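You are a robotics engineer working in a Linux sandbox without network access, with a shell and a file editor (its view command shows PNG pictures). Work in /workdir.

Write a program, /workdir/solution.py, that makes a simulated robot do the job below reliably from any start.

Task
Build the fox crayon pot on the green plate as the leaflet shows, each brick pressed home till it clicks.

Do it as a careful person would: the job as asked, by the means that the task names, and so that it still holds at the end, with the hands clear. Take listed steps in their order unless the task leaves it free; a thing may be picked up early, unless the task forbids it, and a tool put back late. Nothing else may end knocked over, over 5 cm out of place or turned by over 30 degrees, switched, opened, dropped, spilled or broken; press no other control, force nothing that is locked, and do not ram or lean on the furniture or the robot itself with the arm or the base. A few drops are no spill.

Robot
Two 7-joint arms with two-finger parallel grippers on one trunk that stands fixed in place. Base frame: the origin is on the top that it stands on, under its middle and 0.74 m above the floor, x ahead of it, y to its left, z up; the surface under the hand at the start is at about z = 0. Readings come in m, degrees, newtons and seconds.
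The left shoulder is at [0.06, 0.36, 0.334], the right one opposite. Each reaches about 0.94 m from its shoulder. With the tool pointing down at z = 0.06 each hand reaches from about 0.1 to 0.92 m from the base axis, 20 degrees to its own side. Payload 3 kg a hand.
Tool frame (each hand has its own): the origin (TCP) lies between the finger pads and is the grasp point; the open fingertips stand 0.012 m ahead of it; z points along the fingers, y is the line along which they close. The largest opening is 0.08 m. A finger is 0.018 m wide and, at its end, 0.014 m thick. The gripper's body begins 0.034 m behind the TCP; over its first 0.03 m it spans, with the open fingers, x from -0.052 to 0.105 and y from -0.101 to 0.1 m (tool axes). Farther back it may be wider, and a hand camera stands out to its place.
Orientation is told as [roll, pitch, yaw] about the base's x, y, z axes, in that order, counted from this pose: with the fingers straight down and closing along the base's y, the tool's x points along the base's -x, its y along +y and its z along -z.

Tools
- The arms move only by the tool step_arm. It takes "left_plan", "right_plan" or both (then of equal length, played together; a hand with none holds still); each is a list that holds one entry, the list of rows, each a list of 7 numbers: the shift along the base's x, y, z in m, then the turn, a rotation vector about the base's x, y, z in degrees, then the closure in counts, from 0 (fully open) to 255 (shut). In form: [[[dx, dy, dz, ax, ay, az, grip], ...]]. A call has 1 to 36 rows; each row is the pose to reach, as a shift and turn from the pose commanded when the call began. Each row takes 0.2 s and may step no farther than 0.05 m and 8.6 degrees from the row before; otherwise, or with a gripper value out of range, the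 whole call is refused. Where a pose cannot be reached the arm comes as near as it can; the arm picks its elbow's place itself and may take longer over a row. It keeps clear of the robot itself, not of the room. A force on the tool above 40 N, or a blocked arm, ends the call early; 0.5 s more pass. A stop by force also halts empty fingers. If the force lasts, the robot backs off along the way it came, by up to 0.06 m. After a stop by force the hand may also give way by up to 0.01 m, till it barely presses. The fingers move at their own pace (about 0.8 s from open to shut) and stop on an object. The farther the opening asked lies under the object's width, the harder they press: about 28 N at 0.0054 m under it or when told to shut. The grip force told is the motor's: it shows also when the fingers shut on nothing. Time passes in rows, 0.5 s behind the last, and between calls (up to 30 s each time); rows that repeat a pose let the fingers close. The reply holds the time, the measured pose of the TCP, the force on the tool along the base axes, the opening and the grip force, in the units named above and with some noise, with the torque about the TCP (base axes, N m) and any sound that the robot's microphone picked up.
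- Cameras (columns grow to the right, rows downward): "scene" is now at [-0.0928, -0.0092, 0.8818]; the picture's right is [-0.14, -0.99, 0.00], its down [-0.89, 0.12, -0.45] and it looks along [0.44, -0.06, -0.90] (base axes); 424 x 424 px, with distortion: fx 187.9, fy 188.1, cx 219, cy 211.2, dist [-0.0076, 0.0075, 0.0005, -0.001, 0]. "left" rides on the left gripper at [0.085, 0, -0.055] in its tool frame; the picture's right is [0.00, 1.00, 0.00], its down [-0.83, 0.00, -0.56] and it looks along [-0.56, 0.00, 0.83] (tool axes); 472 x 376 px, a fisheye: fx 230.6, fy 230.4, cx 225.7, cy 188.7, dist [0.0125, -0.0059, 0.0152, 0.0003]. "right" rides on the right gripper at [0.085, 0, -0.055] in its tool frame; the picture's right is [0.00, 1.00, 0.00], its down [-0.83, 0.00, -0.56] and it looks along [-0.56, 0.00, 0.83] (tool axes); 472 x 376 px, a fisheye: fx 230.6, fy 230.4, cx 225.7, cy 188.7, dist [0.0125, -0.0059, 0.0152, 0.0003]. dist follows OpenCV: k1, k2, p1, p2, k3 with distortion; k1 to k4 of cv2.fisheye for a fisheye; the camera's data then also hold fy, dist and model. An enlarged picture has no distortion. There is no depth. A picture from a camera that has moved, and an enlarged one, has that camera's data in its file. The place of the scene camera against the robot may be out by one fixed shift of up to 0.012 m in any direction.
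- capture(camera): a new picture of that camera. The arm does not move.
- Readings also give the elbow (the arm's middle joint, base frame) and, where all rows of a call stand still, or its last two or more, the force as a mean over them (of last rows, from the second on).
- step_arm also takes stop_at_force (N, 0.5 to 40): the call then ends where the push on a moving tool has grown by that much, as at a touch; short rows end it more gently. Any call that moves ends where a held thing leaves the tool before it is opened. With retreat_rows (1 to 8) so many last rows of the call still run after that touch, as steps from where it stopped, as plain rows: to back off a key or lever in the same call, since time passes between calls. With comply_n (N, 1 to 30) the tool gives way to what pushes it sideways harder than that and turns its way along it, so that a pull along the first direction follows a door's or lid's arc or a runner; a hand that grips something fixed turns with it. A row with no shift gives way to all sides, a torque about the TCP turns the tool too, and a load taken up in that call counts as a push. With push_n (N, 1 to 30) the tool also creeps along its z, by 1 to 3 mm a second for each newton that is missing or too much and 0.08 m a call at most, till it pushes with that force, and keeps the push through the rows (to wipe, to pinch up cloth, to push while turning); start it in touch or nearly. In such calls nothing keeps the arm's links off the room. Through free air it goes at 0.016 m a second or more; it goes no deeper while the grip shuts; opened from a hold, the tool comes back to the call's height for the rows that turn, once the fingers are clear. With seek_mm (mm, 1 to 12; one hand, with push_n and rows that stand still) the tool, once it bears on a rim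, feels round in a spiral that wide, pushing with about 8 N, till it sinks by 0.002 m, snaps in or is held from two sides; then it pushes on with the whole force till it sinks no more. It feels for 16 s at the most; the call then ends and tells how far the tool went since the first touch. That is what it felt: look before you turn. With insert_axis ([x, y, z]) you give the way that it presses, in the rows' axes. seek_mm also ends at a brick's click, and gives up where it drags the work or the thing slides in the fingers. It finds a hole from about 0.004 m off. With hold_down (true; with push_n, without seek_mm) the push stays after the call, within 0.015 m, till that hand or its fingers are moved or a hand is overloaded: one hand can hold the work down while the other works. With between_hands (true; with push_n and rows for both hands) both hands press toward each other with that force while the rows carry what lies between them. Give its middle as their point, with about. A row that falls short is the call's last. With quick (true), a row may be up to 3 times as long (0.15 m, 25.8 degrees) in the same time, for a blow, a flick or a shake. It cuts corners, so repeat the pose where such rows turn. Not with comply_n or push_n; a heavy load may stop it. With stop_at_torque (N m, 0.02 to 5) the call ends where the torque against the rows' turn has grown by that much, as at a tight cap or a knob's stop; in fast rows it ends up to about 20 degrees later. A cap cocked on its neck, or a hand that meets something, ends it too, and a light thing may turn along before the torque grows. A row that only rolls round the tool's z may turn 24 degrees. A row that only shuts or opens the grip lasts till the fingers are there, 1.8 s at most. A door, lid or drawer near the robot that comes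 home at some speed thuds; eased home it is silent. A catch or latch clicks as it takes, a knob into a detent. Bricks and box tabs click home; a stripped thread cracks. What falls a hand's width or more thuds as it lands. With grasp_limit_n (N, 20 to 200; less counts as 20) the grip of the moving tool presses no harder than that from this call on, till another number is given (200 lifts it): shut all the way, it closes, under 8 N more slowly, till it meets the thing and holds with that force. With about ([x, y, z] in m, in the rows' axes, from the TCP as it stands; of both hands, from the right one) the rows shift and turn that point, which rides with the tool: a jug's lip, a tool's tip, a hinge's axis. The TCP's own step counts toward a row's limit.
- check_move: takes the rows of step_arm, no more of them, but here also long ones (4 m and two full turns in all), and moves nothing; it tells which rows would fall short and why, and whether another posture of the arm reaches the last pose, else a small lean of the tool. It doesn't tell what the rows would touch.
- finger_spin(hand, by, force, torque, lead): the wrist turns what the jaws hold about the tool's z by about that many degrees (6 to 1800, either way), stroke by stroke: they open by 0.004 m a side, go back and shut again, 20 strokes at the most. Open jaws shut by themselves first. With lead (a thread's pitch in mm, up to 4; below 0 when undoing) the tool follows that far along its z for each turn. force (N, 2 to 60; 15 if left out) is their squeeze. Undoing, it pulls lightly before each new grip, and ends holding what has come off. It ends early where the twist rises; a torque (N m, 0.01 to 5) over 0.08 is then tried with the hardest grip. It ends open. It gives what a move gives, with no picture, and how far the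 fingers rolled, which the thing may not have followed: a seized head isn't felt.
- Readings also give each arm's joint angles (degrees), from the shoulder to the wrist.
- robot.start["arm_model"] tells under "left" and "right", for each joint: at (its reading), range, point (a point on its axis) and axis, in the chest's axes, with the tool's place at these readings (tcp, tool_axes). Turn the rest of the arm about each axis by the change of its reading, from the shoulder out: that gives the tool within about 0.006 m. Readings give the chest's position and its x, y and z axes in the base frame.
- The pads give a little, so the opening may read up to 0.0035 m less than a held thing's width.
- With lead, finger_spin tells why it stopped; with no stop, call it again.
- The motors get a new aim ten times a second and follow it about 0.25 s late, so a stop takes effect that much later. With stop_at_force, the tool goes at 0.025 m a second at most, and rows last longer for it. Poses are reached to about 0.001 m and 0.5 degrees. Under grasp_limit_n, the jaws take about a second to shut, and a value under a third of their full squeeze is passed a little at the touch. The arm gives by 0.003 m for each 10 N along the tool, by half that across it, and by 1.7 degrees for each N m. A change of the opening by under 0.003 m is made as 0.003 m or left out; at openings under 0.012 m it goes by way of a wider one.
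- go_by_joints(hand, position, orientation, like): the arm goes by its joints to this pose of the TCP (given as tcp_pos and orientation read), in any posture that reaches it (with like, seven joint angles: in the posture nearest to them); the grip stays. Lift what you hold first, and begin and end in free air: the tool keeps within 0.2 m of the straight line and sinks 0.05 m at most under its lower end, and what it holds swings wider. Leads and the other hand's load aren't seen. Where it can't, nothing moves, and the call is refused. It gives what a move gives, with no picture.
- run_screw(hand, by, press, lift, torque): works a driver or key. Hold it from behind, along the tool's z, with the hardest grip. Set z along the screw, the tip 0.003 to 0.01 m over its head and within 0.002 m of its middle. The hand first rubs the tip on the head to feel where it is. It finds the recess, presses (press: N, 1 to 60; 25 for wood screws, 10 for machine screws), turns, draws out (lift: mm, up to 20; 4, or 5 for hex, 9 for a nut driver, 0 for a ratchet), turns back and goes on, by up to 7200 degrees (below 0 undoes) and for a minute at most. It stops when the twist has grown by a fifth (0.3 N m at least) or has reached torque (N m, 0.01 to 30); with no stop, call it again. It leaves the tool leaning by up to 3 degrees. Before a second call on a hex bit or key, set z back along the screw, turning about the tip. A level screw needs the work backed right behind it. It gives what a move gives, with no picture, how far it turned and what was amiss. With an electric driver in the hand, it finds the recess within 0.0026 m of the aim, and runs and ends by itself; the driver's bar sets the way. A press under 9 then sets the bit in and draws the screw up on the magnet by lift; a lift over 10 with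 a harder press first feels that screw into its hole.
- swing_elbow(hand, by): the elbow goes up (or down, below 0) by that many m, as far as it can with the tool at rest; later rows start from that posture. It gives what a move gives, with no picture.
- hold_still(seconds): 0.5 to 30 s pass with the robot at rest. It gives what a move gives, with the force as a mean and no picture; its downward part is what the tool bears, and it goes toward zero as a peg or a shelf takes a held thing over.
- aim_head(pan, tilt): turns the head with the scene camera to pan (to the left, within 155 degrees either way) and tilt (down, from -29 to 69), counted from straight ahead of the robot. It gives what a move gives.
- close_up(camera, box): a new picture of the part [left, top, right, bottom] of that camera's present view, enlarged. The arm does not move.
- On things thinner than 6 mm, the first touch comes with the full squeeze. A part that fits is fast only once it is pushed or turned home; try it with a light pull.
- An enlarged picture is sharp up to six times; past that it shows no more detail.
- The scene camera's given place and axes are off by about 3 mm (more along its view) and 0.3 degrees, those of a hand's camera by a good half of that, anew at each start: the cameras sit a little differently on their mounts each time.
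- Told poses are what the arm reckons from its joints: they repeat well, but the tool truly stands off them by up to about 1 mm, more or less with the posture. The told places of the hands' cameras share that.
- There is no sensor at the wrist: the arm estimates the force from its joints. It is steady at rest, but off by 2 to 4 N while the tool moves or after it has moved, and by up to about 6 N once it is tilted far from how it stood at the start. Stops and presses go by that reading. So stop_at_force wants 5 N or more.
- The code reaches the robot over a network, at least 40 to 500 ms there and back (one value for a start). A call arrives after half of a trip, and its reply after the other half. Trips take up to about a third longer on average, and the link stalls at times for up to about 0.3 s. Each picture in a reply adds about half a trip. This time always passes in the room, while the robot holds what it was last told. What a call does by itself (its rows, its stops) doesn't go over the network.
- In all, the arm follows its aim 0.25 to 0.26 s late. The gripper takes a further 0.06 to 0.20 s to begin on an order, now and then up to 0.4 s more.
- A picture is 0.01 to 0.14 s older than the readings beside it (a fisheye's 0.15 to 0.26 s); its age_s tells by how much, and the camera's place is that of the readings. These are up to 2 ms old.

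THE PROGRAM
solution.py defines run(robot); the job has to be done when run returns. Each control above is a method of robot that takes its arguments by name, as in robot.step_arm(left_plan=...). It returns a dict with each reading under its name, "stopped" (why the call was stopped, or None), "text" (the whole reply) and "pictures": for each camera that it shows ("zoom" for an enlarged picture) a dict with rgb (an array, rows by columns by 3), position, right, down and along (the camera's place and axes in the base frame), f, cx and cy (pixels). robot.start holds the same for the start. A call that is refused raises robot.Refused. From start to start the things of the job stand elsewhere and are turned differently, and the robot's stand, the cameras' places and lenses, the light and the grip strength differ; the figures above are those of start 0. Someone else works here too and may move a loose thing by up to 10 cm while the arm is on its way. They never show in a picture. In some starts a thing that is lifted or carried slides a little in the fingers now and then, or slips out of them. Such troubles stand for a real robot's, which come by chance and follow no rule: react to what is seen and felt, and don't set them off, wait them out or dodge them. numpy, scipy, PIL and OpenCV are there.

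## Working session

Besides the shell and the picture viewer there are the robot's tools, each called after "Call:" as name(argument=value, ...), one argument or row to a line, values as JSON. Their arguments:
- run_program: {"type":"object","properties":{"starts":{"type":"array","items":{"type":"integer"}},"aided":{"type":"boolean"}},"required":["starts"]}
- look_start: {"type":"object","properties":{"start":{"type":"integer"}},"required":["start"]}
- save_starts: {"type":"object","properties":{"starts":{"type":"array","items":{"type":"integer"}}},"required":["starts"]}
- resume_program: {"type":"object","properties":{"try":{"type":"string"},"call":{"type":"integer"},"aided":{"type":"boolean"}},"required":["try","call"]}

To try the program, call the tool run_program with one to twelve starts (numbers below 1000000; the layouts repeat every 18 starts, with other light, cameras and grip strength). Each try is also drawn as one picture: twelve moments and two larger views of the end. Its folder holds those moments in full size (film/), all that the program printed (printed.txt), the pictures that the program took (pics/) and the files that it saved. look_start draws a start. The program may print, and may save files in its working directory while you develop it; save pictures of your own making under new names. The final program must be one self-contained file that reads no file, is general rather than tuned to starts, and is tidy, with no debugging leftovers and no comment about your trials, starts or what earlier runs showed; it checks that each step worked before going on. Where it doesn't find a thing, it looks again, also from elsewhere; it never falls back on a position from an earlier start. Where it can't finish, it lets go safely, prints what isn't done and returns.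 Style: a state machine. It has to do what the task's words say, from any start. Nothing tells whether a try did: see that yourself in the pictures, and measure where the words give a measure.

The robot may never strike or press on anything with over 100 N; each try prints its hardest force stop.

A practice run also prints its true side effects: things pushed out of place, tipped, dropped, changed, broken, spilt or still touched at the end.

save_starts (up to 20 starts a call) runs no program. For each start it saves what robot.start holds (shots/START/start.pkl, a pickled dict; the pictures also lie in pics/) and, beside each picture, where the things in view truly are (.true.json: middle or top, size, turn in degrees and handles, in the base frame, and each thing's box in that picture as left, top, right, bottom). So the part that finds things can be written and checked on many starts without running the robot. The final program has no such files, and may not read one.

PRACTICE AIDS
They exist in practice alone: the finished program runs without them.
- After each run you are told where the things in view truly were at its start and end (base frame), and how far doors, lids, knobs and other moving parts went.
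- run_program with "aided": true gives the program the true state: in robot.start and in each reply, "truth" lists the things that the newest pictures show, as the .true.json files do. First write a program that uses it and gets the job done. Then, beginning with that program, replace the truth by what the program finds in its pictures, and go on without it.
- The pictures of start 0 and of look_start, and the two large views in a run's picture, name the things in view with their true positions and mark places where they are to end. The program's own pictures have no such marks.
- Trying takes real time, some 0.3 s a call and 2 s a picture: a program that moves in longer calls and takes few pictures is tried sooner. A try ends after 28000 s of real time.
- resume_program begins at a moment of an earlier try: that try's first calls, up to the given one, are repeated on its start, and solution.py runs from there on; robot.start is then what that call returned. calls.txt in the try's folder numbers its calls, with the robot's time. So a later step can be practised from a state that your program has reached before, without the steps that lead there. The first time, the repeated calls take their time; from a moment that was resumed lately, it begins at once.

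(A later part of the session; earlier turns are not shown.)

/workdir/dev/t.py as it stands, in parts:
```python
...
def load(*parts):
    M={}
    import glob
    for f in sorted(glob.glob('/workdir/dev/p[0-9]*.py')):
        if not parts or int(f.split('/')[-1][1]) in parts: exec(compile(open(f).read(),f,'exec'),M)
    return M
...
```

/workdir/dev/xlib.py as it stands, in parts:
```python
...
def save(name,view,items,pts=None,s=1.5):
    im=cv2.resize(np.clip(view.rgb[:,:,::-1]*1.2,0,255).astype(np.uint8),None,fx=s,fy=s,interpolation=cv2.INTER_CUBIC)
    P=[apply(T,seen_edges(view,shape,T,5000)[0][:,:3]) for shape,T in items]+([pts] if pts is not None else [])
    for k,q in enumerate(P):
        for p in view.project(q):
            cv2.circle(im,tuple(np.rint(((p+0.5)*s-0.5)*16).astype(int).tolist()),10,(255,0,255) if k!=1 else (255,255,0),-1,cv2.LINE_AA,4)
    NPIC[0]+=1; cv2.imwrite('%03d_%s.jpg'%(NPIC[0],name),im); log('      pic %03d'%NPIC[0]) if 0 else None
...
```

```bash
cd /workdir; grep -nE "^class |^def |^    def " solution.py
```

```text
32:def pose(position=(0, 0, 0), yaw=0.0, turn=None):
40:def rotation(vector):
44:def turn_between(start, end):
49:def moved(frame, shift=(0, 0, 0), turn=(0, 0, 0)):
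54:def raised(frame, height):
59:def apply(frame, points):
63:def yaw_of(frame):
67:def tilt_of(frame):
71:def wrap(angle, period=360.0):
75:def unit(vectors):
79:def box_planes(low, high):
84:def moved_planes(frame, planes):
89:def inside_solids(points, solids):
96:def behind_solids(points, eye, solids):
110:def behind_studs(points, eye, studs):
124:def line_samples(start, end, spacing=0.0016):
131:def circle_samples(centre, radius, count):
137:class Shape:
140:    def __init__(self, edges, solids, studs, half, drums=(), underside=()):
152:    def skin(self):
163:    def lowest(self, frame):
166:    def solids_at(self, frame):
169:    def outline(self, frame, eye, screens=()):
189:def stud_grid(columns, rows, height):
194:def prism(profile, half_width):
205:def hollow(x, y):
213:def block_shape(columns, rows, height):
219:def slope_shape():
226:def round_shape():
235:def joined(parts):
254:class Slot:
257:    def __init__(self, step, colour, kind, u, v, layer, yaw=0):
279:def work_shape(slots):
286:def slopes_of(tone):
293:def grain_of(raw, smooth):
303:class View:
308:    def __init__(self, picture, screens=()):
323:    def project(self, points):
327:    def on_plane(self, pixels, height):
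331:    def inside(self, pixels, margin=2):
334:    def scale(self, point):
338:    def normals(self, points, directions):
342:    def edge_maps(self, blur):
354:    def edge_strength(self, pixels, normals, blur):
359:    def edges_near(self, pixels, normals, reach):
380:def seen_edges(view, shape, frame, most=900):
389:def search(view, shape, frames, reach, step, most=300):
406:def refine(views, shape, frame, slack, prior=None, start=0.001):
442:def borne_out(view, frame, edges):
451:def match(view, shape, frame, strict=False):
462:def evidence(view, shape, frame):
468:def discount(view, shape, frame):
478:def settle(view, shape, start, slack):
484:def locate(view, shape, frame, reach, turns=(0,), slack=(0.005, 0.005, 0.005, 3, 3, 3), enough=0.85):
486:    def better(best, starts, reach):
508:class Brick:
511:    def __init__(self, kind, frame, score, shares):
515:    def colour(self):
524:    def shape(self):
528:    def middle(self):
532:def from_above(view, height, grain, reach=0.2):
544:def find_studs(view, height):
560:def brick_guesses(studs, wanted):
578:def silhouette(view, shape, frame):
584:def body_pixels(view, shape, frame):
593:def hue_and_fullness(rgb):
598:def colour_tests(rgb, around):
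609:def colour_shares(view, shape, frame):
617:def locate_loose(view, shape, frame, reach, turns=(0,)):
630:def fit_brick(view, kind, frame):
654:def overlap(first, second):
663:def best_apart(bricks):
672:def find_bricks(view, wanted):
687:def odd_spots(view, colour, bricks):
692:    def block(side):
709:def resting_turns(kind):
718:def rests(shape, frame, solids):
725:def rows_out(frame):
730:def fit_fallen(view, colour, kind, place, grounds, turns, solids):
734:    def possible(frame):
737:    def best(fits):
759:def confirm(brick, eye, view):
771:def green_patches(view):
782:def find_plate(view):
797:def locate_work(view, shape, frame, reach, turns=(0,), enough=0.7):
809:class Leaflet:
814:    def __init__(self, frame, half_width):
819:    def covers(self, points):
823:    def backed_off(self, tool):
830:def find_leaflet(view, plate):
865:def corners_of(boxes):
872:def tool_pose(position, yaw, pitch=0.0):
876:def tool_yaw(frame):
880:def finger_boxes(closed, opened):
889:class Arm:
892:    def __init__(self, robot, side, readings):
903:    def reading(self, name):
907:    def pose(self):
912:    def opening(self):
916:    def twisted(self):
920:    def bearing(self, place):
925:    def winding(self, tool):
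929:    def spin(self, start, end):
933:    def wrist(self, tool):
940:    def stretch(self, tool):
943:    def unfolded(self, tool, least=0.24):
950:    def gap_to_other(self, tool):
954:    def clear_of_other(self, tool):
959:    def path(self, start, targets, pace, turn_pace=6.9):
974:    def rows(self, poses):
978:    def note(self, reply, aim):
986:    def step(self, poses, **options):
1001:    def arrived(self):
1007:    def move(self, *targets, pace=0.04, **options):
1011:    def move_by_joints(self, tool):
1023:    def straighten(self, *elsewhere):
1027:    def reaches(self, *targets):
1039:    def aim_fingers(self, opening):
1043:    def set_fingers(self, opening):
1047:    def solids(self):
1052:    def look_at(self, centre, radius):
1077:class Hold:
1080:    def __init__(self, tool, width, cost, builds, play=0.0):
1084:def tips_at(point, yaw, lean):
1090:def upright_holds(kind):
1121:def askew_holds(kind):
1134:def way_down(shape, tool_in_brick, width):
1147:def pinches(brick):
1166:def turning_holds(brick):
1181:def holds(brick):
1187:def room(tool, closed, opened, points):
1199:def headroom(tool, opening, ground):
1205:def strain(arm, tool):
1218:def side_step(slot, built):
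1230:class Plan:
1233:    def __init__(self, arm, brick, hold, opening, builds):
1237:    def tool(self):
1240:    def is_like(self, other):
1245:class Scene:
1248:    def __init__(self):
1256:    def slot(self):
1260:    def built(self):
1264:    def shape(self):
1268:    def top(self):
1271:    def left_to_do(self):
1276:    def suits(self, brick):
1279:    def spare(self, like):
1285:    def lacks(self, like):
1288:    def on_table(self, places):
1293:    def all_bricks(self):
1298:    def over_plate(self, places, margin):
1301:    def plate_has_moved(self, view):
1305:    def put_work(self, frame):
1311:    def things(self, place, reach):
1317:    def obstacles(self, place, without=()):
1323:    def aloft(self, arm, tool, height):
1328:    def climb(self, arm, tool, height):
1334:    def route(self, arm, target, height, *beyond):
1342:    def wrist_is_clear(self, arm, tool):
1350:    def pick_opening(self, brick, hold, points):
1364:    def seating(self, arm, tool_in_brick, width, least, without=(), seats=()):
1377:    def can_seat(self, arms, without):
1382:    def astray(self, arms):
1388:    def has_room_for(self, arms, slots, creep):
1398:    def order_step(self, arms):
1407:    def tamping_poses(self, arm, slot):
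1418:    def plans(self, arms, bricks, builds, surcharge):
1442:    def can_build_from(self, arms, brick, frame):
1447:    def free_spots(self, arm, brick, tool_in_brick, width):
1478:class Trouble(Exception):
1482:class Job:
1485:    def __init__(self, robot):
1499:    def attempt(self, what, most):
1506:    def rise(self, height, pace=0.04):
1514:    def unwind(self, height, pace):
1527:    def go(self, target, height=None, pace=0.04):
1536:    def go_high(self, target):
1541:    def park(self):
1549:    def use(self, arm):
1554:    def look_down_on(self, place, height, radius, toward=None):
1568:    def find_work(self, view):
1582:    def note_bricks(self, view, centre, reach):
1616:    def close_view(self, place):
1626:    def suspects(self, view, colour, kind, anyhow):
1653:    def confirmed(self, suspects):
1661:    def way_to_free_spot(self, tries):
1674:    def holding(self):
1677:    def measure(self, guess, held, radius=0.052):
1701:    def offset(self, frame):
1706:    def on_studs(self, frame):
1710:    def lies_at_seat(self, brick, most_sideways, most_angle):
1721:    def seating(self, *seats):
1724:    def over_seat(self, lift, aside=False):
1729:    def hover(self):
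1732:    def clicked(self):
1736:    def push_home(self, home, strokes=(0.0065, 0.0095)):
1745:    def let_go(self, gap):
1753:    def start(self):
1760:    def find_plate_and_leaflet(self):
1779:    def calibrate(self):
1801:    def survey(self):
1823:    def next_brick(self):
1830:    def choose(self):
1857:    def inspect(self):
1872:    def seek(self):
1896:    def grasp(self):
1934:    def set_down(self):
1959:    def slipped(self):
1970:    def carry(self):
1992:    def look_for_work(self):
2002:    def enter(self):
2020:    def back_off(self):
2044:    def press(self):
2052:    def verify(self):
2078:    def tamp(self):
2094:    def secure(self):
2118:    def finish(self):
2130:    def give_up(self):
2143:def run(robot):
```

```bash
cd /workdir; sed -n 1478,2153p solution.py
```

```text
class Trouble(Exception):
    """The job cannot go on; the text says why."""


class Job:
    """The state machine: each state is a method that returns the next one, or None at the end."""

    def __init__(self, robot):
        readings = dict(robot.start, clicks=0)
        self.arms = [Arm(robot, side, readings) for side in ("left", "right")]
        self.scene = Scene()
        self.tries = Counter()
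        self.fresh = []
        self.plan = self.held = self.seat = None
        self.barred = []
        self.lost = None
        self.missing_clicks = 0

    # ---- moving and looking

    def attempt(self, what, most):
        """Counts a try at something for the present brick and tells how many went before."""
        self.tries[self.scene.count, what] += 1
        if self.tries[self.scene.count, what] > most:
            raise Trouble(f"{what} did not work in {most} tries")
        return self.tries[self.scene.count, what] - 1

    def rise(self, height, pace=0.04):
        """Takes the hand straight up. An arm wound up too far for that levels the hand, or changes its posture."""
        arm, scene = self.arm, self.scene
        if arm.move(*scene.climb(arm, arm.aim, height), pace=pace) or arm.readings["stopped"]:
            return not arm.readings["stopped"]
        level = scene.aloft(arm, tool_pose(arm.aim[:3, 3], tool_yaw(arm.aim)), max(height, 0.24))
        return arm.reaches(level) and arm.move(level, pace=pace) or arm.move_by_joints(level)

    def unwind(self, height, pace):
        """Takes the hand up and the twist out of the arm; if need be higher up, or levelled and turned outward."""
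        arm = self.arm
        for each in height + np.array([0, 0.07, 0.14]):
            if not self.rise(each, pace):
                return False
            place = arm.aim[:3, 3]
            if not arm.straighten(self.scene.aloft(arm, tool_pose(place, arm.bearing(place)[1]), max(each, 0.24))):
                return False
            if not arm.twisted:
                break
        return True

    def go(self, target, height=None, pace=0.04):
        """Takes the hand across at this height, or else well over the work, to the target; False if it cannot."""
        arm, scene = self.arm, self.scene
        height = height or max(scene.top + 0.03, 0.1)
        route = scene.route(arm, target, height)
        if route is None and self.unwind(max(height, 0.2), pace):
            route = scene.route(arm, target, height)
        return route is not None and arm.move(*route, pace=pace)

    def go_high(self, target):
        """Takes the hand to a pose well up in the air, or as near to it as there is room, and rests the arm there."""
        arm, height = self.arm, target[2, 3]
        return self.go(self.scene.aloft(arm, target, height), min(height, 0.24)) and arm.straighten()

    def park(self):
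        """Takes the hand out of the other's way, but no farther out than the mats reach."""
        arm, middle = self.arm, self.scene.middle_y
        y = 0.4 * arm.sign if middle is None else np.clip(middle + 0.53 * arm.sign, -0.55, 0.55)
        rest = tool_pose((0.38, y, 0.4), 0)
        if not (self.rise(0.26) and arm.move_by_joints(rest) or self.go_high(rest) or arm.move_by_joints(rest)):
            raise Trouble(f"the {arm.side} arm cannot get out of the way")

    def use(self, arm):
        if arm is not self.arm:
            self.park()
            self.arm = arm

    def look_down_on(self, place, height, radius, toward=None):
        """A picture from about straight above a place; one close to an arm's base is taken by that arm."""
        for arm in self.arms:
            if arm.bearing(place)[0] < 0.3 and self.held is None:
                self.use(arm)
        reach, heading = self.arm.bearing(place)
        ahead = np.interp(reach, (0.2, 0.36, 0.6, 0.8), (0.07, 0.03, 0.03, -0.06))
        lean = np.interp(reach, (0.2, 0.36), (35, 0))
        for yaw, ahead, lean in ((heading, ahead, lean), (heading, ahead + 0.04 * np.sign(0.5 - reach), lean),
                                 (0, 0.12, 35)):
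            if self.go_high(tool_pose(apply(pose((*place[:2], height), yaw), (ahead, 0, 0)), yaw, lean)):
                break
        return self.arm.look_at(place if toward is None else toward, radius)

    def find_work(self, view):
        """Finds the plate, with what stands on it, anywhere in the picture."""
        scene = self.scene
        wanted = -90 if scene.work is None else yaw_of(scene.work)
        roughs = [pose(rough[:3, 3], wanted + wrap(yaw_of(rough) - wanted, 90) + quarter)
                  for rough in find_plate(view) for quarter in ((0, 90, 180, 270) if scene.count else (0,))]
        fits = [locate_work(view, scene.shape, rough, 0.024, (-5, -2.5, 0, 2.5, 5), enough=0) for rough in roughs]
        if not fits:
            return False
        frame, score = locate_work(view, scene.shape, max(fits, key=lambda pair: pair[1])[0], 0.004)
        if score > 0.5:
            scene.put_work(frame)
        return score > 0.5

    def note_bricks(self, view, centre, reach):
        """Brings the loose bricks round a place up to date from a picture; returns those that it shows."""
        scene = self.scene
        shadow = cv2.convexHull(view.project(apply(scene.work, scene.shape.body_edges[:, :3])).astype(np.float32))

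        def open_to_view(points):
            pixels = view.project(points)
            clear = np.array([cv2.pointPolygonTest(shadow, tuple(pixel), False) < 0 for pixel in pixels], bool)
            clear &= ~behind_solids(points, view.eye, view.screens)
            return clear & view.inside(pixels, 8) & scene.on_table(points)

        def near(brick):
            return np.abs(brick.middle[:2] - centre[:2]).max() < reach

        found = [brick for brick in find_bricks(view, open_to_view) if near(brick)]
        if scene.over_plate(centre, reach):
            view.screens += scene.shape.solids_at(scene.work)
        for known in [brick for brick in scene.bricks if near(brick)]:
            there = [brick for brick in found if overlap(brick, known)]
            same = next((brick for brick in there if brick.kind == known.kind), None)
            same = same or fit_brick(view, known.kind, known.frame)
            if same.score > 0.55:
                same.shares += known.shares
                found.append(same)
            if there or same in found or open_to_view(apply(known.frame, known.shape.studs)).all():
                scene.bricks.remove(known)
        found = best_apart(found)
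        scene.bricks = best_apart(scene.bricks + found)
        for brick in [brick for brick in found[::-1] if brick in scene.bricks]:
            doubtful = len(brick.shares) == 1 and scene.over_plate(brick.middle, 0.03)
            if doubtful and scene.spare(brick) > 0:
                scene.bricks.remove(brick)
        return [brick for brick in found if brick in scene.bricks]

    def close_view(self, place):
        """A close picture of a place with what is known there marked off, and the solids of that."""
        view = self.arm.look_at(place, 0.07)
        things = self.scene.things(place, 0.07)
        for thing in things:
            discount(view, *thing)
        solids = [planes for shape, frame in things for planes in shape.solids_at(frame)]
        view.screens += solids
        return view, solids

    def suspects(self, view, colour, kind, anyhow):
        """(brick, eye that saw it) wherever such a brick seems to lie on any of its faces, or else anyhow."""
        scene = self.scene
        centre = view.on_plane(view.size / 2, BRICK_H)
        if scene.over_plate(centre, 0.05):
            frame, score = locate_work(view, scene.shape, scene.work, 0.012, (-4, 0, 4), enough=0.6)
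            scene.work = frame if score > 0.55 else scene.work
        for thing in scene.things(centre, 0.2):
            discount(view, *thing)
        patches, crowds = (list(spots[scene.on_table(spots) & ~behind_solids(spots, view.eye, self.arm.solids())
                                      & (np.linalg.norm(spots - view.eye, axis=1) < 0.42)])
                           for spots in odd_spots(view, colour, scene.all_bricks()))
        spots = patches[:1] + crowds[:1] + patches[1:3] + crowds[1:2]
        spots = [spot for index, spot in enumerate(spots)
                 if all(np.linalg.norm(spot - other) > 0.012 for other in spots[:index])]
        found = []
        for tilted, spot in product((False, True)[:1 + anyhow], spots):
            view, solids = self.close_view(spot)
            highest = scene.top + 0.001 if scene.over_plate(spot, 0.04) else 0
            grounds = [MAT_H / 2, *np.arange(PLATE_H + STUD_H, highest, BRICK_H)]
            turns = Rotation.random(6000 // len(grounds)).as_matrix() if tilted else resting_turns(kind)
            bricks = fit_fallen(view, colour, kind, spot, grounds, turns, solids)
            found += [(brick, view.eye) for brick in bricks]
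            if any(brick.score > 0.75 for brick in bricks):
                break
        return sorted(found, key=lambda pair: -pair[0].score)[:6]

    def confirmed(self, suspects):
        """The suspects that a picture from the hand's present place, elsewhere, bears out."""
        for brick, eye in suspects:
            if np.linalg.norm(eye - (self.arm.pose @ self.arm.camera)[:3, 3]) > 0.04:
                view, solids = self.close_view(brick.middle)
                if confirm(brick, eye, view) and rests(brick.shape, brick.frame, solids):
                    yield brick

    def way_to_free_spot(self, tries):
        """Poses that take the held brick to a free spot, if possible one that it can be built from, or None."""
        arm, scene, brick, grip = self.arm, self.scene, self.plan.brick, np.linalg.inv(self.held)
        height = max(scene.top + 0.012, 0.042) + (0.04 if tilt_of(brick.frame) > 16 else grip[2, 3])
        spots = list(islice(scene.free_spots(arm, brick, grip, self.plan.hold.width), 60))
        handy = (spot for spot in spots
                 if scene.suits(brick) and scene.can_build_from(self.arms, brick, spot @ self.held))
        for spot in islice(chain(handy, spots), tries):
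            route = scene.route(arm, moved(spot, APPROACH * UP), height, spot)
            if route:
                return route + [spot]
        return None

    def holding(self):
        return -0.004 - self.plan.hold.play < self.arm.opening - self.plan.hold.width < 0.002

    def measure(self, guess, held, radius=0.052):
        """Finds the brick near a guess, and the work, in one picture: its pose or None, and whether the work showed."""
        scene, shape = self.scene, SHAPES[self.scene.slot.kind]
        target = apply(scene.work, scene.slot.frame[:3, 3])
        middle = apply(guess, BRICK_H / 2 * UP)
        view = self.arm.look_at((middle + target) / 2, radius + 0.35 * np.linalg.norm(middle - target))
        hand = view.screens
        view.screens = hand + scene.shape.solids_at(scene.work)
        frame, score = locate(view, shape, guess, 0.003, enough=0.8)
        if score < 0.7 and held:
            across = self.arm.pose[:3, 1]
            slid = [locate(view, shape, moved(guess, -drop * UP, turn * across), 0.008, slack=LOOSE, enough=0)
                    for drop, turn in product((0, 0.004), (0, -8, 8, -18, 18))]
            frame, _ = max(slid + [(frame, score)], key=lambda pair: pair[1])
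            frame, score = locate(view, shape, frame, 0.002, slack=LOOSE)
        view.screens = hand + shape.solids_at(frame) + [
            moved_planes(frame, box_planes(stud - [0.004, 0.004, 0], stud + 0.004)) for stud in shape.studs]
        work, work_score = locate_work(view, scene.shape, scene.work, 0.005)
        if work_score > 0.55:
            scene.work = work
        if score > 0.6 and held:
            self.held = np.linalg.inv(self.arm.pose) @ frame
        return frame if score > 0.6 else None, work_score > 0.55

    def offset(self, frame):
        """How far a brick is off its seat: sideways, upward (both m) and in angle (degrees)."""
        error = np.linalg.inv(self.scene.work @ self.seat) @ frame
        return np.hypot(*error[:2, 3]), error[2, 3], np.linalg.norm(turn_between(pose(), error))

    def on_studs(self, frame):
        sideways, upward, angle = self.offset(frame)
        return sideways < 0.0015 and upward < STUD_H - 0.0004 and angle < 3.5

    def lies_at_seat(self, brick, most_sideways, most_angle):
        """Whether a brick lies on or just over the studs where it belongs; if so, that way round becomes its seat."""
        if not self.scene.suits(brick):
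            return False
        for seat in self.scene.slot.seats:
            self.seat = seat
            sideways, upward, angle = self.offset(brick.frame)
            if sideways < most_sideways and upward < STUD_H + 0.003 and angle < most_angle:
                return True
        return False

    def seating(self, *seats):
        return self.scene.seating(self.arm, np.linalg.inv(self.held), self.plan.hold.width, 0.0003, seats=seats)

    def over_seat(self, lift, aside=False):
        """The tool's pose that holds the brick so far over its seat."""
        shift = lift * UP + (side_step(self.scene.slot, self.scene.built) if aside else 0)
        return self.scene.work @ pose(shift) @ self.seat @ np.linalg.inv(self.held)

    def hover(self):
        return self.over_seat(max(self.scene.top + 0.01, 0.042) - self.seat[2, 3], aside=True)

    def clicked(self):
        """Whether a click was heard for the present brick, and one more for each brick that has popped loose."""
        return self.arm.readings["clicks"] > 0

    def push_home(self, home, strokes=(0.0065, 0.0095)):
        """Presses down past the tool's pose at which the brick is home, harder if need be, and eases off again."""
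        for depth in strokes:
            depths = (0.2 * depth, 0.5 * depth, 0.8 * depth, depth, depth, depth, 0.0042, 0.002, 0.002)
            way_in = self.arm.path(self.arm.aim, [home], 0.004)[:-1]
            self.arm.step(way_in + [moved(home, -each * UP) for each in depths])
            if self.clicked():
                return

    def let_go(self, gap):
        """Opens the fingers a little and draws them straight up."""
        self.arm.set_fingers(min(self.plan.hold.width + 2 * gap, FULL_OPENING))
        self.held = None
        self.arm.move(moved(self.arm.aim, 0.03 * UP), pace=0.01)

    # ---- states: getting to know the table

    def start(self):
        for arm in self.arms:
            self.arm = arm
            arm.move(raised(arm.aim, 0.33))
            self.park()
        return self.find_plate_and_leaflet

    def find_plate_and_leaflet(self):
        scene = self.scene
        for y in (0.05, -0.1, 0.2):
            self.use(self.arms[int(y < 0)])
            self.go_high(tool_pose((0.38, y, 0.3), 0))
            roughs = find_plate(self.arm.look_at(np.array([0.34, y, 0]), 0.26))
            if roughs and self.find_work(self.arm.look_at(np.mean(roughs, 0)[:3, 3], 0.12)):
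< truncated lines 290-365 >
...           return 0.5 * (arm is not self.arm) + 0.5 * (brick not in self.fresh) + 40 * from_wanted

        for bricks, builds in ((list(filter(scene.suits, wanted)), True), (wanted, False), (in_the_way, False)):
            plans = scene.plans(self.arms, bricks, builds, surcharge)
            for plan in islice((plan for plan in plans if not any(map(plan.is_like, self.barred))), 50):
                self.plan = plan
                if plan.brick not in self.fresh:
                    return self.inspect
                self.use(plan.arm)
                if scene.route(plan.arm, moved(plan.tool, APPROACH * UP), 0.1, plan.tool):
                    return self.grasp
                self.barred.append(plan)
        self.barred = []
        return self.survey

    def inspect(self):
        """Looks at the chosen brick and its neighbours, as they may have been moved."""
        self.attempt("looking at the brick", 30)
        brick = self.plan.brick
        if all(arm.bearing(brick.middle)[0] >= 0.3 for arm in self.arms):
            self.use(self.plan.arm)
        view = self.look_down_on(brick.middle, 0.16, 0.115)
        if self.scene.plate_has_moved(view) and not self.tries[self.scene.count, "finding the plate"]:
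            return self.look_for_work
        self.fresh += self.note_bricks(view, brick.middle, 0.075)
        if brick in self.scene.bricks:
            self.scene.bricks.remove(brick)
        self.lost = brick
        return self.choose if any(overlap(brick, other) for other in self.fresh) else self.seek

    def seek(self):
        """Looks for a brick that has gone from its place or from the fingers, round about there, till it is found."""
        scene, lost = self.scene, self.lost
        again = self.attempt("finding a lost brick", 10)
        place = lost.middle * [1, 1, 0] + BRICK_H * UP
        suspects = []
        for shift in 0.09 * np.array([(0, 0, 0), (0, 1, 0), (-1, 0, 0), (0, -1, 0), (1, 0, 0), (0, 0, 0)]):
            if not scene.lacks(lost):
                break
            shift = rotation(45 * again * UP) @ shift
            view = self.look_down_on(place + shift, 0.22, 0.15, toward=place + shift / 2)
            self.note_bricks(view, place + shift / 2, 0.115)
            if scene.lacks(lost):
                scene.bricks += sorted(self.confirmed(suspects), key=lambda brick: -brick.score)[:1]
            if scene.lacks(lost):
                suspects = self.suspects(view, lost.colour, lost.kind, anyhow=True)
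        for brick in scene.bricks:
            if brick.kind != "slope" and self.lies_at_seat(brick, 0.0015, 4):
                scene.bricks.remove(brick)
                self.plan.brick = brick
                self.look_down_on(brick.middle, scene.top + 0.05, 0.1)
                return self.verify
        return self.choose

    def grasp(self):
        self.attempt("gripping the brick", 14)
        arm, plan, brick = self.arm, self.plan, self.plan.brick
        self.fresh = []
        arm.aim_fingers(plan.opening)
        if not self.go(moved(plan.tool, APPROACH * UP)):
            self.barred.append(plan)
            return self.choose
        if (arm.pose @ arm.camera)[2, 3] > brick.middle[2] + 0.06:
            view = arm.look_at(brick.middle, 0.05)
            view.screens += [planes for shape, frame in self.scene.things(brick.middle, 0.07)
                             if frame is not brick.frame for planes in shape.solids_at(frame)]
            frame, score = locate_loose(view, brick.shape, brick.frame, 0.004, (-4, 0, 4))
            if score < 0.6:
                self.barred.append(plan)
                return self.choose
            brick.frame = frame
            brick.shares.append(colour_shares(view, brick.shape, frame))
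            if plan.builds and not self.scene.suits(brick):
                return self.choose
        if tilt_of(brick.frame) < 2.5:
            brick.frame = pose(brick.frame[:3, 3], yaw_of(brick.frame))
        above = moved(plan.tool, (APPROACH - 0.006) * UP)
        if arm.reaches(plan.tool) and arm.move(above, plan.tool, pace=0.01, stop_at_force=12):
            arm.set_fingers(0)
            if self.holding():
                self.held = np.linalg.inv(plan.hold.tool)
                self.scene.bricks.remove(brick)
                if tilt_of(brick.frame) == 0 and brick.frame[2, 3] < MAT_H + 0.003 and brick.frame[0, 3] > 0.15:
                    self.scene.flat_spots.append(np.array([*brick.frame[:2, 3], MAT_H]))
                if self.lies_at_seat(brick, 0.003, 10):
                    return self.back_off
                return self.carry if plan.builds else self.set_down
            arm.set_fingers(plan.opening)
        self.barred.append(plan)
        arm.move(raised(arm.aim, plan.tool[2, 3] + APPROACH), pace=0.02)
        return self.choose

    def set_down(self):
        """Puts the held brick down upright in the open, to be taken again from there."""
        arm, scene, brick = self.arm, self.scene, self.plan.brick
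        way = self.way_to_free_spot(8) or self.unwind(0.2, CARRYING_PACE) and self.way_to_free_spot(120)
        if not self.holding():
            return self.slipped
        if not way:
            raise Trouble("there is no free place to put a brick down")
        *route, spot = way
        if arm.move(*route, pace=CARRYING_PACE):
            arm.move(spot, pace=0.01, stop_at_force=10)
        if not self.holding():
            return self.slipped
        if arm.pose[2, 3] > spot[2, 3] + 0.012:
            self.attempt("putting the brick down", 6)
            scene.blocked_spots.append(apply(spot @ self.held, BRICK_H / 2 * UP))
            return self.set_down
        brick.frame = arm.pose @ self.held
        self.let_go(0.006)
        if tilt_of(brick.frame) > 16:
            self.lost = brick
            return self.seek
        scene.bricks.append(brick)
        return self.choose

    def slipped(self):
        """The brick has left the fingers: the hand rises, and it is sought from there."""
        self.lost = self.plan.brick
        self.lost.frame = self.arm.pose @ self.held
        self.held = None
        self.arm.move(moved(self.arm.aim, 0.03 * UP))
        self.arm.set_fingers(FULL_OPENING)
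        return self.seek

    # ---- states: building

    def carry(self):
        """Takes the brick to just over the work, and sees there how it sits in the fingers and where the work is."""
        arm, scene = self.arm, self.scene
        again = self.attempt("carrying the brick to the plate", 24)
        way = self.seating()
        if way is None or again % 5 == 4:
            return self.set_down
        self.seat = way[1]
        hover = self.hover()
        arrived = self.go(hover, hover[2, 3], CARRYING_PACE)
        if not self.holding():
            return self.slipped
        if not arrived:
            self.barred.append(self.plan)
            return self.set_down
        frame, work_shows = self.measure(arm.pose @ self.held, held=True, radius=0.052 if scene.count else 0.1)
        if not work_shows:
            return self.look_for_work
        if frame is None:
            return self.set_down
        return self.enter if self.seating(self.seat) else self.carry

    def look_for_work(self):
        """The plate is not where it was: it is sought from higher up."""
        self.attempt("finding the plate", 6)
        place = self.scene.work[:3, 3]
        for shift in ((0, 0, 0), (0, 0.06, 0), (-0.05, -0.06, 0)):
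            roughs = find_plate(self.look_down_on(place + shift, 0.28, 0.22))
            if roughs and self.find_work(self.look_down_on(np.mean(roughs, 0)[:3, 3], 0.26, 0.13)):
                return self.carry if self.held is not None else self.next_brick
        raise Trouble("the plate was not found again")

    def enter(self):
        """Lowers the brick to just over its studs, aims anew and sets it on them."""
        arm = self.arm
        self.attempt("setting the brick on its studs", 16)
        low = self.over_seat(STUD_H + 0.0035, aside=True)
        if not arm.move(raised(low, arm.aim[2, 3] - 0.003), low, pace=0.005, stop_at_force=12) or not self.holding():
            return self.back_off
        frame, work_shows = self.measure(arm.pose @ self.held, held=True)
        if frame is None or not work_shows or self.offset(frame)[0] > 0.004 or self.offset(frame)[2] > 4:
            return self.back_off
        arm.step([self.over_seat(lift) for lift in (0.0075, 0.0075, 0.0052, 0.0029, 0.0005, 0.0005, 0.0005)])
        if self.clicked():
            return self.press
        if not self.holding():
            return self.back_off
        frame, work_shows = self.measure(arm.pose @ self.held, held=True)
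        return self.press if frame is not None and work_shows and self.on_studs(frame) else self.back_off

    def back_off(self):
        """Lifts the brick off the work. Should the work come along, the brick sits on its studs after all."""
        arm, scene = self.arm, self.scene
        if not self.holding():
            return self.slipped
        low, work = arm.pose, scene.work
        arm.move(moved(low, 0.008 * UP), pace=0.003)
        scene.work = moved(work, 0.004 * UP)
        frame, work_shows = self.measure(arm.pose @ self.held, held=True)
        hangs = frame is not None and work_shows and self.offset(frame)[1] < STUD_H + 0.001
        astray = hangs and self.offset(frame)[0] > PITCH / 2
        scene.work = work
        if hangs:
            arm.move(low, pace=0.003)
            if astray:
                self.let_go(RELEASE_GAP)
                raise Trouble("a brick has caught on the wrong studs")
            self.measure(arm.pose @ self.held, held=True)
            return self.press
        arm.move(raised(arm.aim, self.hover()[2, 3]), pace=0.01)
        if not self.holding():
            return self.slipped
        return self.carry if self.plan.builds else self.set_down

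    def press(self):
        """Presses the brick home while it is held, if the fingers have room for that, and lets it go."""
        way = self.seating(self.seat)
        if way is not None and way[2] and not self.clicked():
            self.push_home(self.over_seat(0))
        self.let_go(RELEASE_GAP)
        return self.verify

    def verify(self):
        """The brick must lie flush on its seat. One that rides on the studs, or sticks askew, is taken anew."""
        scene = self.scene
        clicked = self.clicked()
        frame, work_shows = self.measure(scene.work @ self.seat @ pose((0 if clicked else ENTERED) * UP), held=False)
        if frame is None or not work_shows:
            if not clicked:
                self.lost = self.plan.brick
                self.lost.frame = scene.work @ self.seat
                return self.seek
        else:
            sideways, upward, angle = self.offset(frame)
            tamped = self.tries[scene.count, "pressing the brick home"]
            flush = max(upward / 0.0008, angle / 2) < (2 if clicked and tamped else 1)
            sticks = not flush and tamped % 3 == 2
            if sideways > 0.002 or upward > STUD_H - 0.0005 and not clicked or sticks:
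                self.tries[scene.count, "pressing the brick home"] += sticks
                self.plan.brick.frame = frame
                scene.bricks.append(self.plan.brick)
                return self.choose
            if not (flush and (clicked or tamped)):
                return self.tamp
        scene.count += 1
        self.barred, scene.blocked_spots = [], []
        return self.secure

    def tamp(self):
        """Presses the brick home with the shut fingertips on its studs."""
        arm, scene = self.arm, self.scene
        self.attempt("pressing the brick home", 11)
        seat = scene.work @ self.seat
        spot = apply(seat, self.plan.brick.shape.studs.mean(0) * [0.5, 1, 1] + (STUD_H + FINGERTIP) * UP)
        home = tool_pose(spot, tool_yaw(arm.aim))
        arm.aim_fingers(0)
        arm.move(raised(home, arm.aim[2, 3] + 0.004))
        arm.move(moved(home, (ENTERED + 0.003) * UP), pace=0.01)
        self.push_home(home)
        arm.move(moved(home, 0.012 * UP), pace=0.01)
        arm.aim_fingers(0.05)
        arm.move(moved(home, 0.02 * UP))
        return self.verify

    def secure(self):
        """A brick that has popped loose looks no different: while a click is missing, the nearest ones are pressed."""
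        arm, scene = self.arm, self.scene
        if scene.count == len(MODEL):
            arm.readings["clicks"] -= self.missing_clicks
            self.missing_clicks = 0
        nearest = sorted(scene.built[:-1], key=lambda slot: np.linalg.norm((slot.frame - self.seat)[:2, 3]))
        for depth, slot in product((0.005, 0.007, 0.009), nearest + [scene.built[-1]]):
            if self.clicked():
                break
            for home in scene.tamping_poses(arm, slot):
                arm.aim_fingers(0)
                if self.go(moved(home, 0.012 * UP)):
                    self.push_home(home, strokes=(depth,))
                    arm.move(moved(home, 0.012 * UP), pace=0.01)
                    frame, score = locate_work(arm.look_at(home[:3, 3], 0.08), scene.shape, scene.work, 0.005)
                    scene.work = frame if score > 0.55 else scene.work
                    break
        self.missing_clicks = max(0, self.missing_clicks + 1 - arm.readings["clicks"])
        arm.readings["clicks"] = 0
        return self.next_brick

    # ---- states: ending

    def finish(self):
        scene = self.scene
        view = self.look_down_on(scene.work[:3, 3] + 0.04 * UP, 0.22, 0.11)
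        scene.work, score = locate_work(view, scene.shape, scene.work, 0.006)
        self.park()
        if score < 0.55:
            print("All bricks are on, but the pot does not look right.")
        elif self.missing_clicks > 0:
            print(f"All bricks are on, but {self.missing_clicks} of them may not have clicked home.")
        else:
            print("The fox crayon pot is built.")

    def give_up(self):
        """Puts what is held down in the open, or failing that where the hand is, and takes the hands clear."""
        arm = self.arm
        if self.held is not None:
            with suppress(Trouble):
                self.set_down()
        if self.held is not None and self.holding():
            gap = self.plan.brick.shape.lowest(arm.aim @ self.held)
            arm.move(moved(arm.aim, -gap * UP), pace=0.01, stop_at_force=8)
            self.let_go(0.006)
        self.park()


def run(robot):
    job = Job(robot)
    state, errors = job.start, 0
    while state:
        try:
            state, errors = state(), 0
        except Exception as error:
            errors += 1
            if isinstance(error, Trouble) or errors > 2:
                print(f"Stopped: {error}. Not done: {job.scene.left_to_do()}.")
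                state, errors = None if state == job.give_up else job.give_up, 0
```

```bash
cd /workdir; ls runs/051_start114; head -c 3500 runs/051_start114/calls.txt; echo; for d in runs/050_* runs/051_*; do echo $d $(wc -l < $d/calls.txt) $(ls $d/pics | grep -c png) "$(cat $d/printed.txt | tr '\n' ' ')"; done
```

```text
calls.txt
film
film.png
pics
printed.txt
solution.py
1 1.2 s step_arm
2 2.2 s step_arm
3 3.7 s go_by_joints
4 5.2 s step_arm
5 6.2 s step_arm
6 8.1 s go_by_joints
7 9.1 s step_arm
8 10.0 s go_by_joints
9 10.1 s check_move
10 13.1 s step_arm
11 15.0 s go_by_joints
12 15.1 s close_up
13 15.3 s close_up
14 16.0 s check_move
15 17.6 s step_arm
16 17.7 s close_up
17 17.9 s check_move
18 20.1 s step_arm
19 20.2 s close_up
20 20.7 s check_move
21 24.7 s step_arm
22 26.8 s step_arm
23 26.8 s close_up
24 29.0 s step_arm
25 32.0 s go_by_joints
26 32.1 s check_move
27 36.3 s step_arm
28 38.1 s go_by_joints
29 38.2 s close_up
30 38.7 s check_move
31 43.0 s step_arm
32 45.0 s step_arm
33 46.5 s go_by_joints
34 46.6 s close_up
35 47.1 s check_move
36 51.9 s step_arm
37 54.1 s step_arm
38 55.7 s go_by_joints
39 55.8 s close_up
40 56.6 s close_up
41 57.1 s check_move
42 58.8 s step_arm
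43 60.3 s go_by_joints
44 60.4 s close_up
45 61.7 s close_up
46 62.3 s close_up
47 62.6 s close_up
48 63.7 s close_up
49 65.1 s close_up
50 65.8 s check_move
51 68.2 s step_arm
52 68.3 s close_up
53 68.6 s close_up
54 69.2 s check_move
55 70.8 s step_arm
56 71.0 s close_up
57 72.1 s close_up
58 73.0 s close_up
59 74.5 s close_up
60 75.2 s close_up
61 76.1 s close_up
62 78.1 s step_arm
63 80.2 s go_by_joints
64 80.3 s check_move
65 82.7 s step_arm
66 84.4 s go_by_joints
67 84.5 s close_up
68 84.8 s close_up
69 85.0 s check_move
70 86.6 s step_arm
71 86.7 s close_up
72 87.0 s close_up
73 88.0 s close_up
74 88.3 s close_up
75 91.2 s close_up
76 91.8 s close_up
77 92.8 s check_move
78 95.2 s step_arm
79 97.0 s go_by_joints
80 97.1 s close_up
81 97.4 s close_up
82 97.6 s check_move
83 99.3 s step_arm
84 99.4 s close_up
85 102.6 s close_up
86 103.8 s close_up
87 106.9 s close_up
88 108.4 s close_up
89 109.5 s close_up
90 110.2 s check_move
91 114.4 s step_arm
92 116.8 s go_by_joints
93 117.0 s close_up
94 118.0 s check_move
95 118.2 s check_move
96 120.6 s step_arm
97 120.7 s close_up
98 121.0 s check_move
99 123.4 s step_arm
100 125.1 s step_arm
101 125.2 s check_move
102 128.7 s step_arm
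103 128.8 s close_up
104 131.3 s step_arm
105 131.4 s close_up
106 133.8 s step_arm
107 133.9 s close_up
108 136.7 s step_arm
109 138.1 s step_arm
110 139.7 s step_arm
111 139.8 s close_up
112 140.4 s check_move
113 143.4 s step_arm
114 143.5 s close_up
115 144.3 s check_move
116 144.4 s check_move
117 148.0 s step_arm
118 148.1 s close_up
119 148.7 s check_move
120 152.5 s step_arm
121 152.6 s close_up
122 153.4 s check_move
123 153.5 s check_move
124 156.9 s step_arm
125 157.0 s close_up
126 157.3 s check_move
127 159.8 s step_arm
128 161.0 s step_arm
129 161.4 s check_move
130 165.2 s step_arm
131 165.3 s close_up
132 168.0 s step_arm
133 168.1 s close_up
134 170.4 s step_arm
135 170.6 s close_up
136 173.3 s step_arm
137 174.9 s step_arm
138 176.5 s step_arm
139 176.6 s close_up
140 177.3 s check_move
141 181.1 s step_arm
142 182.8 s go_by_joints
143 182.9 s close_up
144 186.2 s check_move
145 186.4 s check_move
146 189.2 s step_arm
147 189.3 s close_up
148 189.6 s check_move
149 192.0 s step_arm
150 193.0 s step_arm
151 193.1 s check_move
152 198.1 s step_arm
153 199.2 s step_arm
154 199.4 s close_up
155 202.2 s step_arm
156 202.3 s close_up
157 204.6 s step_arm
158 204.8 s close_up
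159 206.6 s step_arm
160 207.8 s step_arm
161 209.4 s step_arm
162 209.6 s close_up
163 210.1 s check_move
164 215.1 s step_arm
165 216.6 s go_by_joints
166 216.8 s close_up
167 217.4 s check_move
168 217.5 s check_move
169 219.3 s step_arm
170 219.4 s close_up
runs/050_start100 756 194 The fox crayon pot is built. 
runs/050_start101 698 186 The fox crayon pot is built. 
runs/050_start102 687 204 The fox crayon pot is built. 
runs/050_start103 693 186 The fox crayon pot is built. 
runs/050_start104 595 169 The fox crayon pot is built. 
runs/050_start105 639 181 The fox crayon pot is built. 
runs/050_start106 593 172 The fox crayon pot is built. 
runs/050_start107 722 198 The fox crayon pot is built. 
runs/050_start108 664 177 The fox crayon pot is built. 
runs/051_start109 631 174 The fox crayon pot is built. 
runs/051_start110 680 188 The fox crayon pot is built. 
runs/051_start111 621 176 The fox crayon pot is built. 
runs/051_start112 615 173 The fox crayon pot is built. 
runs/051_start113 702 194 The fox crayon pot is built. 
runs/051_start114 709 195 The fox crayon pot is built. 
runs/051_start115 669 175 The fox crayon pot is built. 
runs/051_start116 702 207 The fox crayon pot is built. 
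runs/051_start117 623 171 The fox crayon pot is built. 
```

```bash
cd /workdir; sed -n 1052,1075p solution.py; sed -n 1766,1843p solution.py; ls runs/051_start114/pics | head -8; cat runs/051_start114/pics/$(ls runs/051_start114/pics | grep json | sed -n 10p)
```

```text
    def look_at(self, centre, radius):
        """An enlarged picture of a ball of room, as far as the camera sees it."""
        camera = self.pose @ self.camera
        sight = unit(centre - camera[:3, 3])
        across = unit(np.cross(camera[:3, 1], sight))
        rim = centre + radius * np.array([across, -across, np.cross(sight, across), np.cross(across, sight)])
        seen = apply(np.linalg.inv(camera), rim)
        angles = np.arctan2(np.hypot(seen[:, 0], seen[:, 1]), seen[:, 2])
        pixels = [self.lens["cx"], self.lens["cy"]] + self.lens["f"] * angles[:, None] * unit(seen[:, :2])
        height, width = np.shape(self.lens["rgb"])[:2]
        low = np.clip(pixels.min(0), (30, 0), (width - 70, height - 70))
        high = np.clip(pixels.max(0), low + 40, (width - 30, height - 30))
        reply = self.robot.close_up(camera=self.side, box=[int(value) for value in (*low, *high)])
        view = View(reply["pictures"]["zoom"], self.solids())
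        view.eye -= self.pose[:3, :3] @ self.mount_error
        return view


# ---------------------------------------------------------------- planning holds

ENTERED = 0.003
APPROACH = 0.036
RELEASE_GAP = 0.0025

            if roughs and self.find_work(self.arm.look_at(np.mean(roughs, 0)[:3, 3], 0.12)):
                break
        else:
            raise Trouble("the green plate was not found")
        scene.middle_y = scene.work[1, 3]
        for x in (0.38, 0.33, 0.43):
            self.go_high(tool_pose((x, scene.work[1, 3], 0.34), 0))
            view = self.arm.look_at(scene.work[:3, 3] + [0.14, 0, 0], 0.36)
            scene.leaflet = find_leaflet(view, scene.work)
            if scene.leaflet:
                return self.calibrate
        raise Trouble("the leaflet was not found")

    def calibrate(self):
        """Seen from different sides the plate must stay put and lie on the table: that tells how each camera sits."""
        scene = self.scene
        for arm in self.arms:
            self.use(arm)
            rates, places = [], []
            for yaw in (0, -150 * arm.sign):
                tool = tool_pose((*scene.work[:2, 3], 0.11), yaw) @ pose((-0.02, 0, 0))
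                self.go_high(tool)
                view = arm.look_at(scene.work[:3, 3], 0.085)
                frame, score = locate_work(view, scene.shape, scene.work, 0.007, (-2, 0, 2), 0.85)
                if score < 0.6:
                    self.attempt("looking at the plate", 4)
                    return self.find_plate_and_leaflet
                rates.append(np.c_[arm.pose[:3, :3], np.eye(3)[:, :2]])
                places.append(frame[:3, 3])
            solution = np.linalg.lstsq(np.vstack(rates), np.concatenate(places), rcond=None)[0]
            if np.abs(solution[:3]).max() < 0.006:
                arm.mount_error += solution[:3]
                scene.work = pose((*solution[3:], 0), yaw_of(frame))
        return self.survey

    def survey(self):
        """Goes over the whole table for the loose bricks, from a little elsewhere each time."""
        scene = self.scene
        again = self.attempt("finding the brick", 3)
        suspects = []
        for side, (lean, rows) in product((-0.14, -0.42, 0.14, 0.42), ((35, [0.08]), (20, [0.2, 0.33, 0.46]))):
            y = scene.middle_y + side + (0, 0.07, -0.07)[again]
            self.use(self.arms[int(side < 0)])
            self.go_high(tool_pose((0.36, y, 0.3 - 0.03 * again), 0, lean))
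            for x, shift in product(rows, (-0.07, 0.07)):
                centre = np.array([x, y + shift, BRICK_H])
                view = self.arm.look_at(centre, 0.118)
                self.note_bricks(view, centre, 0.078)
                if again and scene.lacks(scene.slot):
                    suspects += self.suspects(view, scene.slot.colour, scene.slot.kind, anyhow=False)
        if suspects and scene.lacks(scene.slot):
            self.lost = max((brick for brick, _ in suspects), key=lambda brick: brick.score)
            return self.seek
        return self.choose

    # ---- states: fetching a brick

    def next_brick(self):
        if self.scene.count == len(MODEL):
            return self.finish
        if not self.scene.order_step(self.arms):
            raise Trouble("the hand has no room to build where the plate stands")
        return self.choose

    def choose(self):
        """Picks the brick to fetch: one that can go straight on, else one to regrip elsewhere, else one in the way."""
        scene = self.scene
        wanted = scene.astray(self.arms) or [brick for brick in scene.bricks if scene.suits(brick)]
        if not wanted:
            return self.survey
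        places = np.array([brick.middle for brick in wanted])
        in_the_way = [brick for brick in scene.bricks if brick not in wanted
                      and np.linalg.norm(places - brick.middle, axis=1).min() < 0.11]

        def surcharge(arm, brick):
            from_wanted = np.linalg.norm(places - brick.middle, axis=1).min()
            return 0.5 * (arm is not self.arm) + 0.5 * (brick not in self.fresh) + 40 * from_wanted

000_left.json
000_left.png
000_right.json
000_right.png
000_scene.json
000_scene.png
014_zoom.json
014_zoom.png
{"position": [0.4152, 0.1261, 0.165], "right": [-0.5018, -0.865, 0.0017], "down": [-0.7153, 0.416, 0.5615], "along": [-0.4864, 0.2805, -0.8274], "f": 414.6, "cx": 236.3, "cy": 358.7, "age_s": 0.197}
```

```bash
cd /workdir; cat > dev/count_seeks.py <<'EOF'
import glob, json, sys, numpy as np
for d in sorted(sum((glob.glob(p) for p in sys.argv[1:]), [])):
    fs = sorted(glob.glob(d + '/pics/*_zoom.json'), key=lambda f: int(f.split('/')[-1].split('_')[0]))
    P = np.array([json.load(open(f))['position'] for f in fs])
    z = P[:, 2]
    seek = np.abs(z - 0.275) < 0.0035
    out = []
    i = 12
    while i < len(z) - 1:
        if seek[i] or (z[i] > 0.2785 and z[i-1] < 0.23):
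            j = i
            while j < len(z) - 1 and z[j] > 0.25: j += 1
            out.append(f"[{fs[i].split('/')[-1][:-10]} n={j-i} z={z[i]:.3f} at=({P[i,0]:.2f},{P[i,1]:.2f}) prev={np.round(z[i-3:i],3).tolist()}]")
            i = j
        i += 1
    print(d)
    for o in out: print('    ', o)
EOF
python3 dev/count_seeks.py 'runs/050_*' 'runs/051_*'
```

```text
runs/050_start100
     [133 n=4 z=0.275 at=(0.29,-0.07) prev=[0.38, 0.215, 0.116]]
     [209 n=1 z=0.289 at=(0.17,-0.10) prev=[0.109, 0.254, 0.167]]
     [560 n=1 z=0.275 at=(0.32,0.05) prev=[0.148, 0.247, 0.119]]
runs/050_start101
     [158 n=1 z=0.286 at=(0.34,-0.30) prev=[0.109, 0.242, 0.117]]
     [470 n=1 z=0.295 at=(0.23,0.15) prev=[0.086, 0.244, 0.116]]
runs/050_start102
     [606 n=33 z=0.394 at=(0.32,-0.06) prev=[0.151, 0.146, 0.171]]
runs/050_start103
runs/050_start104
     [134 n=1 z=0.274 at=(0.24,0.06) prev=[0.38, 0.214, 0.116]]
runs/050_start105
     [345 n=1 z=0.285 at=(0.29,0.53) prev=[0.225, 0.115, 0.226]]
runs/050_start106
runs/050_start107
     [556 n=4 z=0.274 at=(0.37,0.37) prev=[0.148, 0.214, 0.137]]
     [581 n=4 z=0.274 at=(0.37,0.45) prev=[0.274, 0.214, 0.087]]
runs/050_start108
runs/051_start109
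runs/051_start110
     [460 n=2 z=0.314 at=(0.27,0.28) prev=[0.148, 0.253, 0.162]]
runs/051_start111
runs/051_start112
runs/051_start113
     [169 n=1 z=0.277 at=(0.36,-0.41) prev=[0.216, 0.116, 0.216]]
runs/051_start114
runs/051_start115
runs/051_start116
     [436 n=32 z=0.394 at=(0.32,-0.20) prev=[0.145, 0.169, 0.155]]
runs/051_start117
```

```bash
cd /workdir; cat > dev/seek_montage.py <<'EOF'
import glob, json, numpy as np
from PIL import Image, ImageDraw
ev = [('050_start100',133),('050_start100',209),('050_start100',560),('050_start101',158),('050_start101',470),('050_start104',134),
      ('050_start105',345),('050_start107',556),('050_start107',581),('051_start110',460),('051_start113',169)]
S=300
for part,(a,b) in enumerate(((0,6),(6,11))):
    im = Image.new('RGB',(S*5,S*(b-a)))
    for r,(d,n) in enumerate(ev[a:b]):
        fs = sorted(glob.glob(f'runs/{d}/pics/*_zoom.png'), key=lambda f:int(f.split('/')[-1].split('_')[0]))
        ns=[int(f.split('/')[-1].split('_')[0]) for f in fs]
        i=ns.index(n)
        for c,k in enumerate(range(i-2,i+3)):
            p=Image.open(fs[k]).convert('RGB'); p.thumbnail((S,S))
            im.paste(p,(c*S,r*S))
            pos=json.load(open(fs[k][:-3]+'json'))['position']
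            dr=ImageDraw.Draw(im); dr.rectangle((c*S,r*S,c*S+230,r*S+12),fill='black')
            dr.text((c*S+2,r*S),f"{d[-3:]} #{ns[k]} {np.round(pos,2).tolist()}",fill='yellow')
        calls=open(f'runs/{d}/calls.txt').read().split('\n')
        cu=[j for j,l in enumerate(calls) if l.endswith('close_up')]
        print(d,n,[l.split()[-1][:5]+':'+l.split()[1] for l in calls[cu[i-1]:cu[i]+1]])
    im.save(f'dev/seeks_{part}.png')
EOF
python3 dev/seek_montage.py
```

```text
050_start100 133 ['close:125.5', 'check:125.8', 'step_:128.3', 'step_:129.5', 'check:129.7', 'step_:134.4', 'step_:136.4', 'step_:137.7', 'step_:139.3', 'check:139.5', 'step_:144.8', 'go_by:147.4', 'close:147.6']
050_start100 209 ['close:225.2', 'check:225.6', 'step_:228.1', 'step_:229.3', 'check:229.6', 'step_:232.4', 'step_:233.7', 'step_:235.4', 'check:235.5', 'step_:238.6', 'close:238.7']
050_start100 560 ['close:727.1', 'check:727.4', 'step_:729.9', 'step_:731.5', 'check:731.6', 'step_:734.8', 'step_:736.0', 'step_:737.7', 'check:737.8', 'step_:742.9', 'go_by:744.6', 'close:744.7']
050_start101 158 ['close:160.5', 'check:160.7', 'step_:163.2', 'step_:164.3', 'check:164.4', 'step_:165.9', 'step_:167.1', 'step_:168.7', 'check:168.7', 'step_:173.1', 'go_by:175.0', 'close:175.1']
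050_start101 470 ['close:585.0', 'check:585.2', 'step_:587.6', 'step_:589.3', 'check:589.4', 'step_:591.0', 'step_:592.2', 'step_:593.6', 'step_:595.4', 'go_by:598.5', 'check:598.6', 'step_:602.0', 'go_by:604.0', 'close:604.2']
050_start104 134 ['close:150.2', 'check:150.8', 'step_:153.5', 'step_:154.9', 'check:155.1', 'step_:158.4', 'step_:159.8', 'step_:161.6', 'check:161.9', 'step_:167.0', 'go_by:169.0', 'close:169.3']
050_start105 345 ['close:454.1', 'check:456.0', 'step_:457.8', 'go_by:459.2', 'close:459.5']
050_start107 556 ['close:870.4', 'check:871.2', 'step_:873.9', 'step_:875.2', 'check:875.6', 'step_:877.9', 'step_:879.4', 'step_:881.2', 'check:881.6', 'step_:884.3', 'go_by:886.0', 'close:886.4']
050_start107 581 ['close:904.8', 'check:905.5', 'step_:908.1', 'step_:909.6', 'check:911.9', 'step_:917.2', 'step_:919.9', 'step_:921.2', 'step_:923.1', 'check:923.6', 'step_:927.5', 'go_by:929.8', 'close:930.2']
051_start110 460 ['close:550.1', 'check:550.4', 'step_:552.7', 'step_:554.2', 'check:554.4', 'step_:556.3', 'step_:557.5', 'step_:558.8', 'check:558.9', 'step_:561.9', 'close:561.9']
051_start113 169 ['close:176.4', 'check:177.3', 'step_:178.9', 'close:179.0']
```

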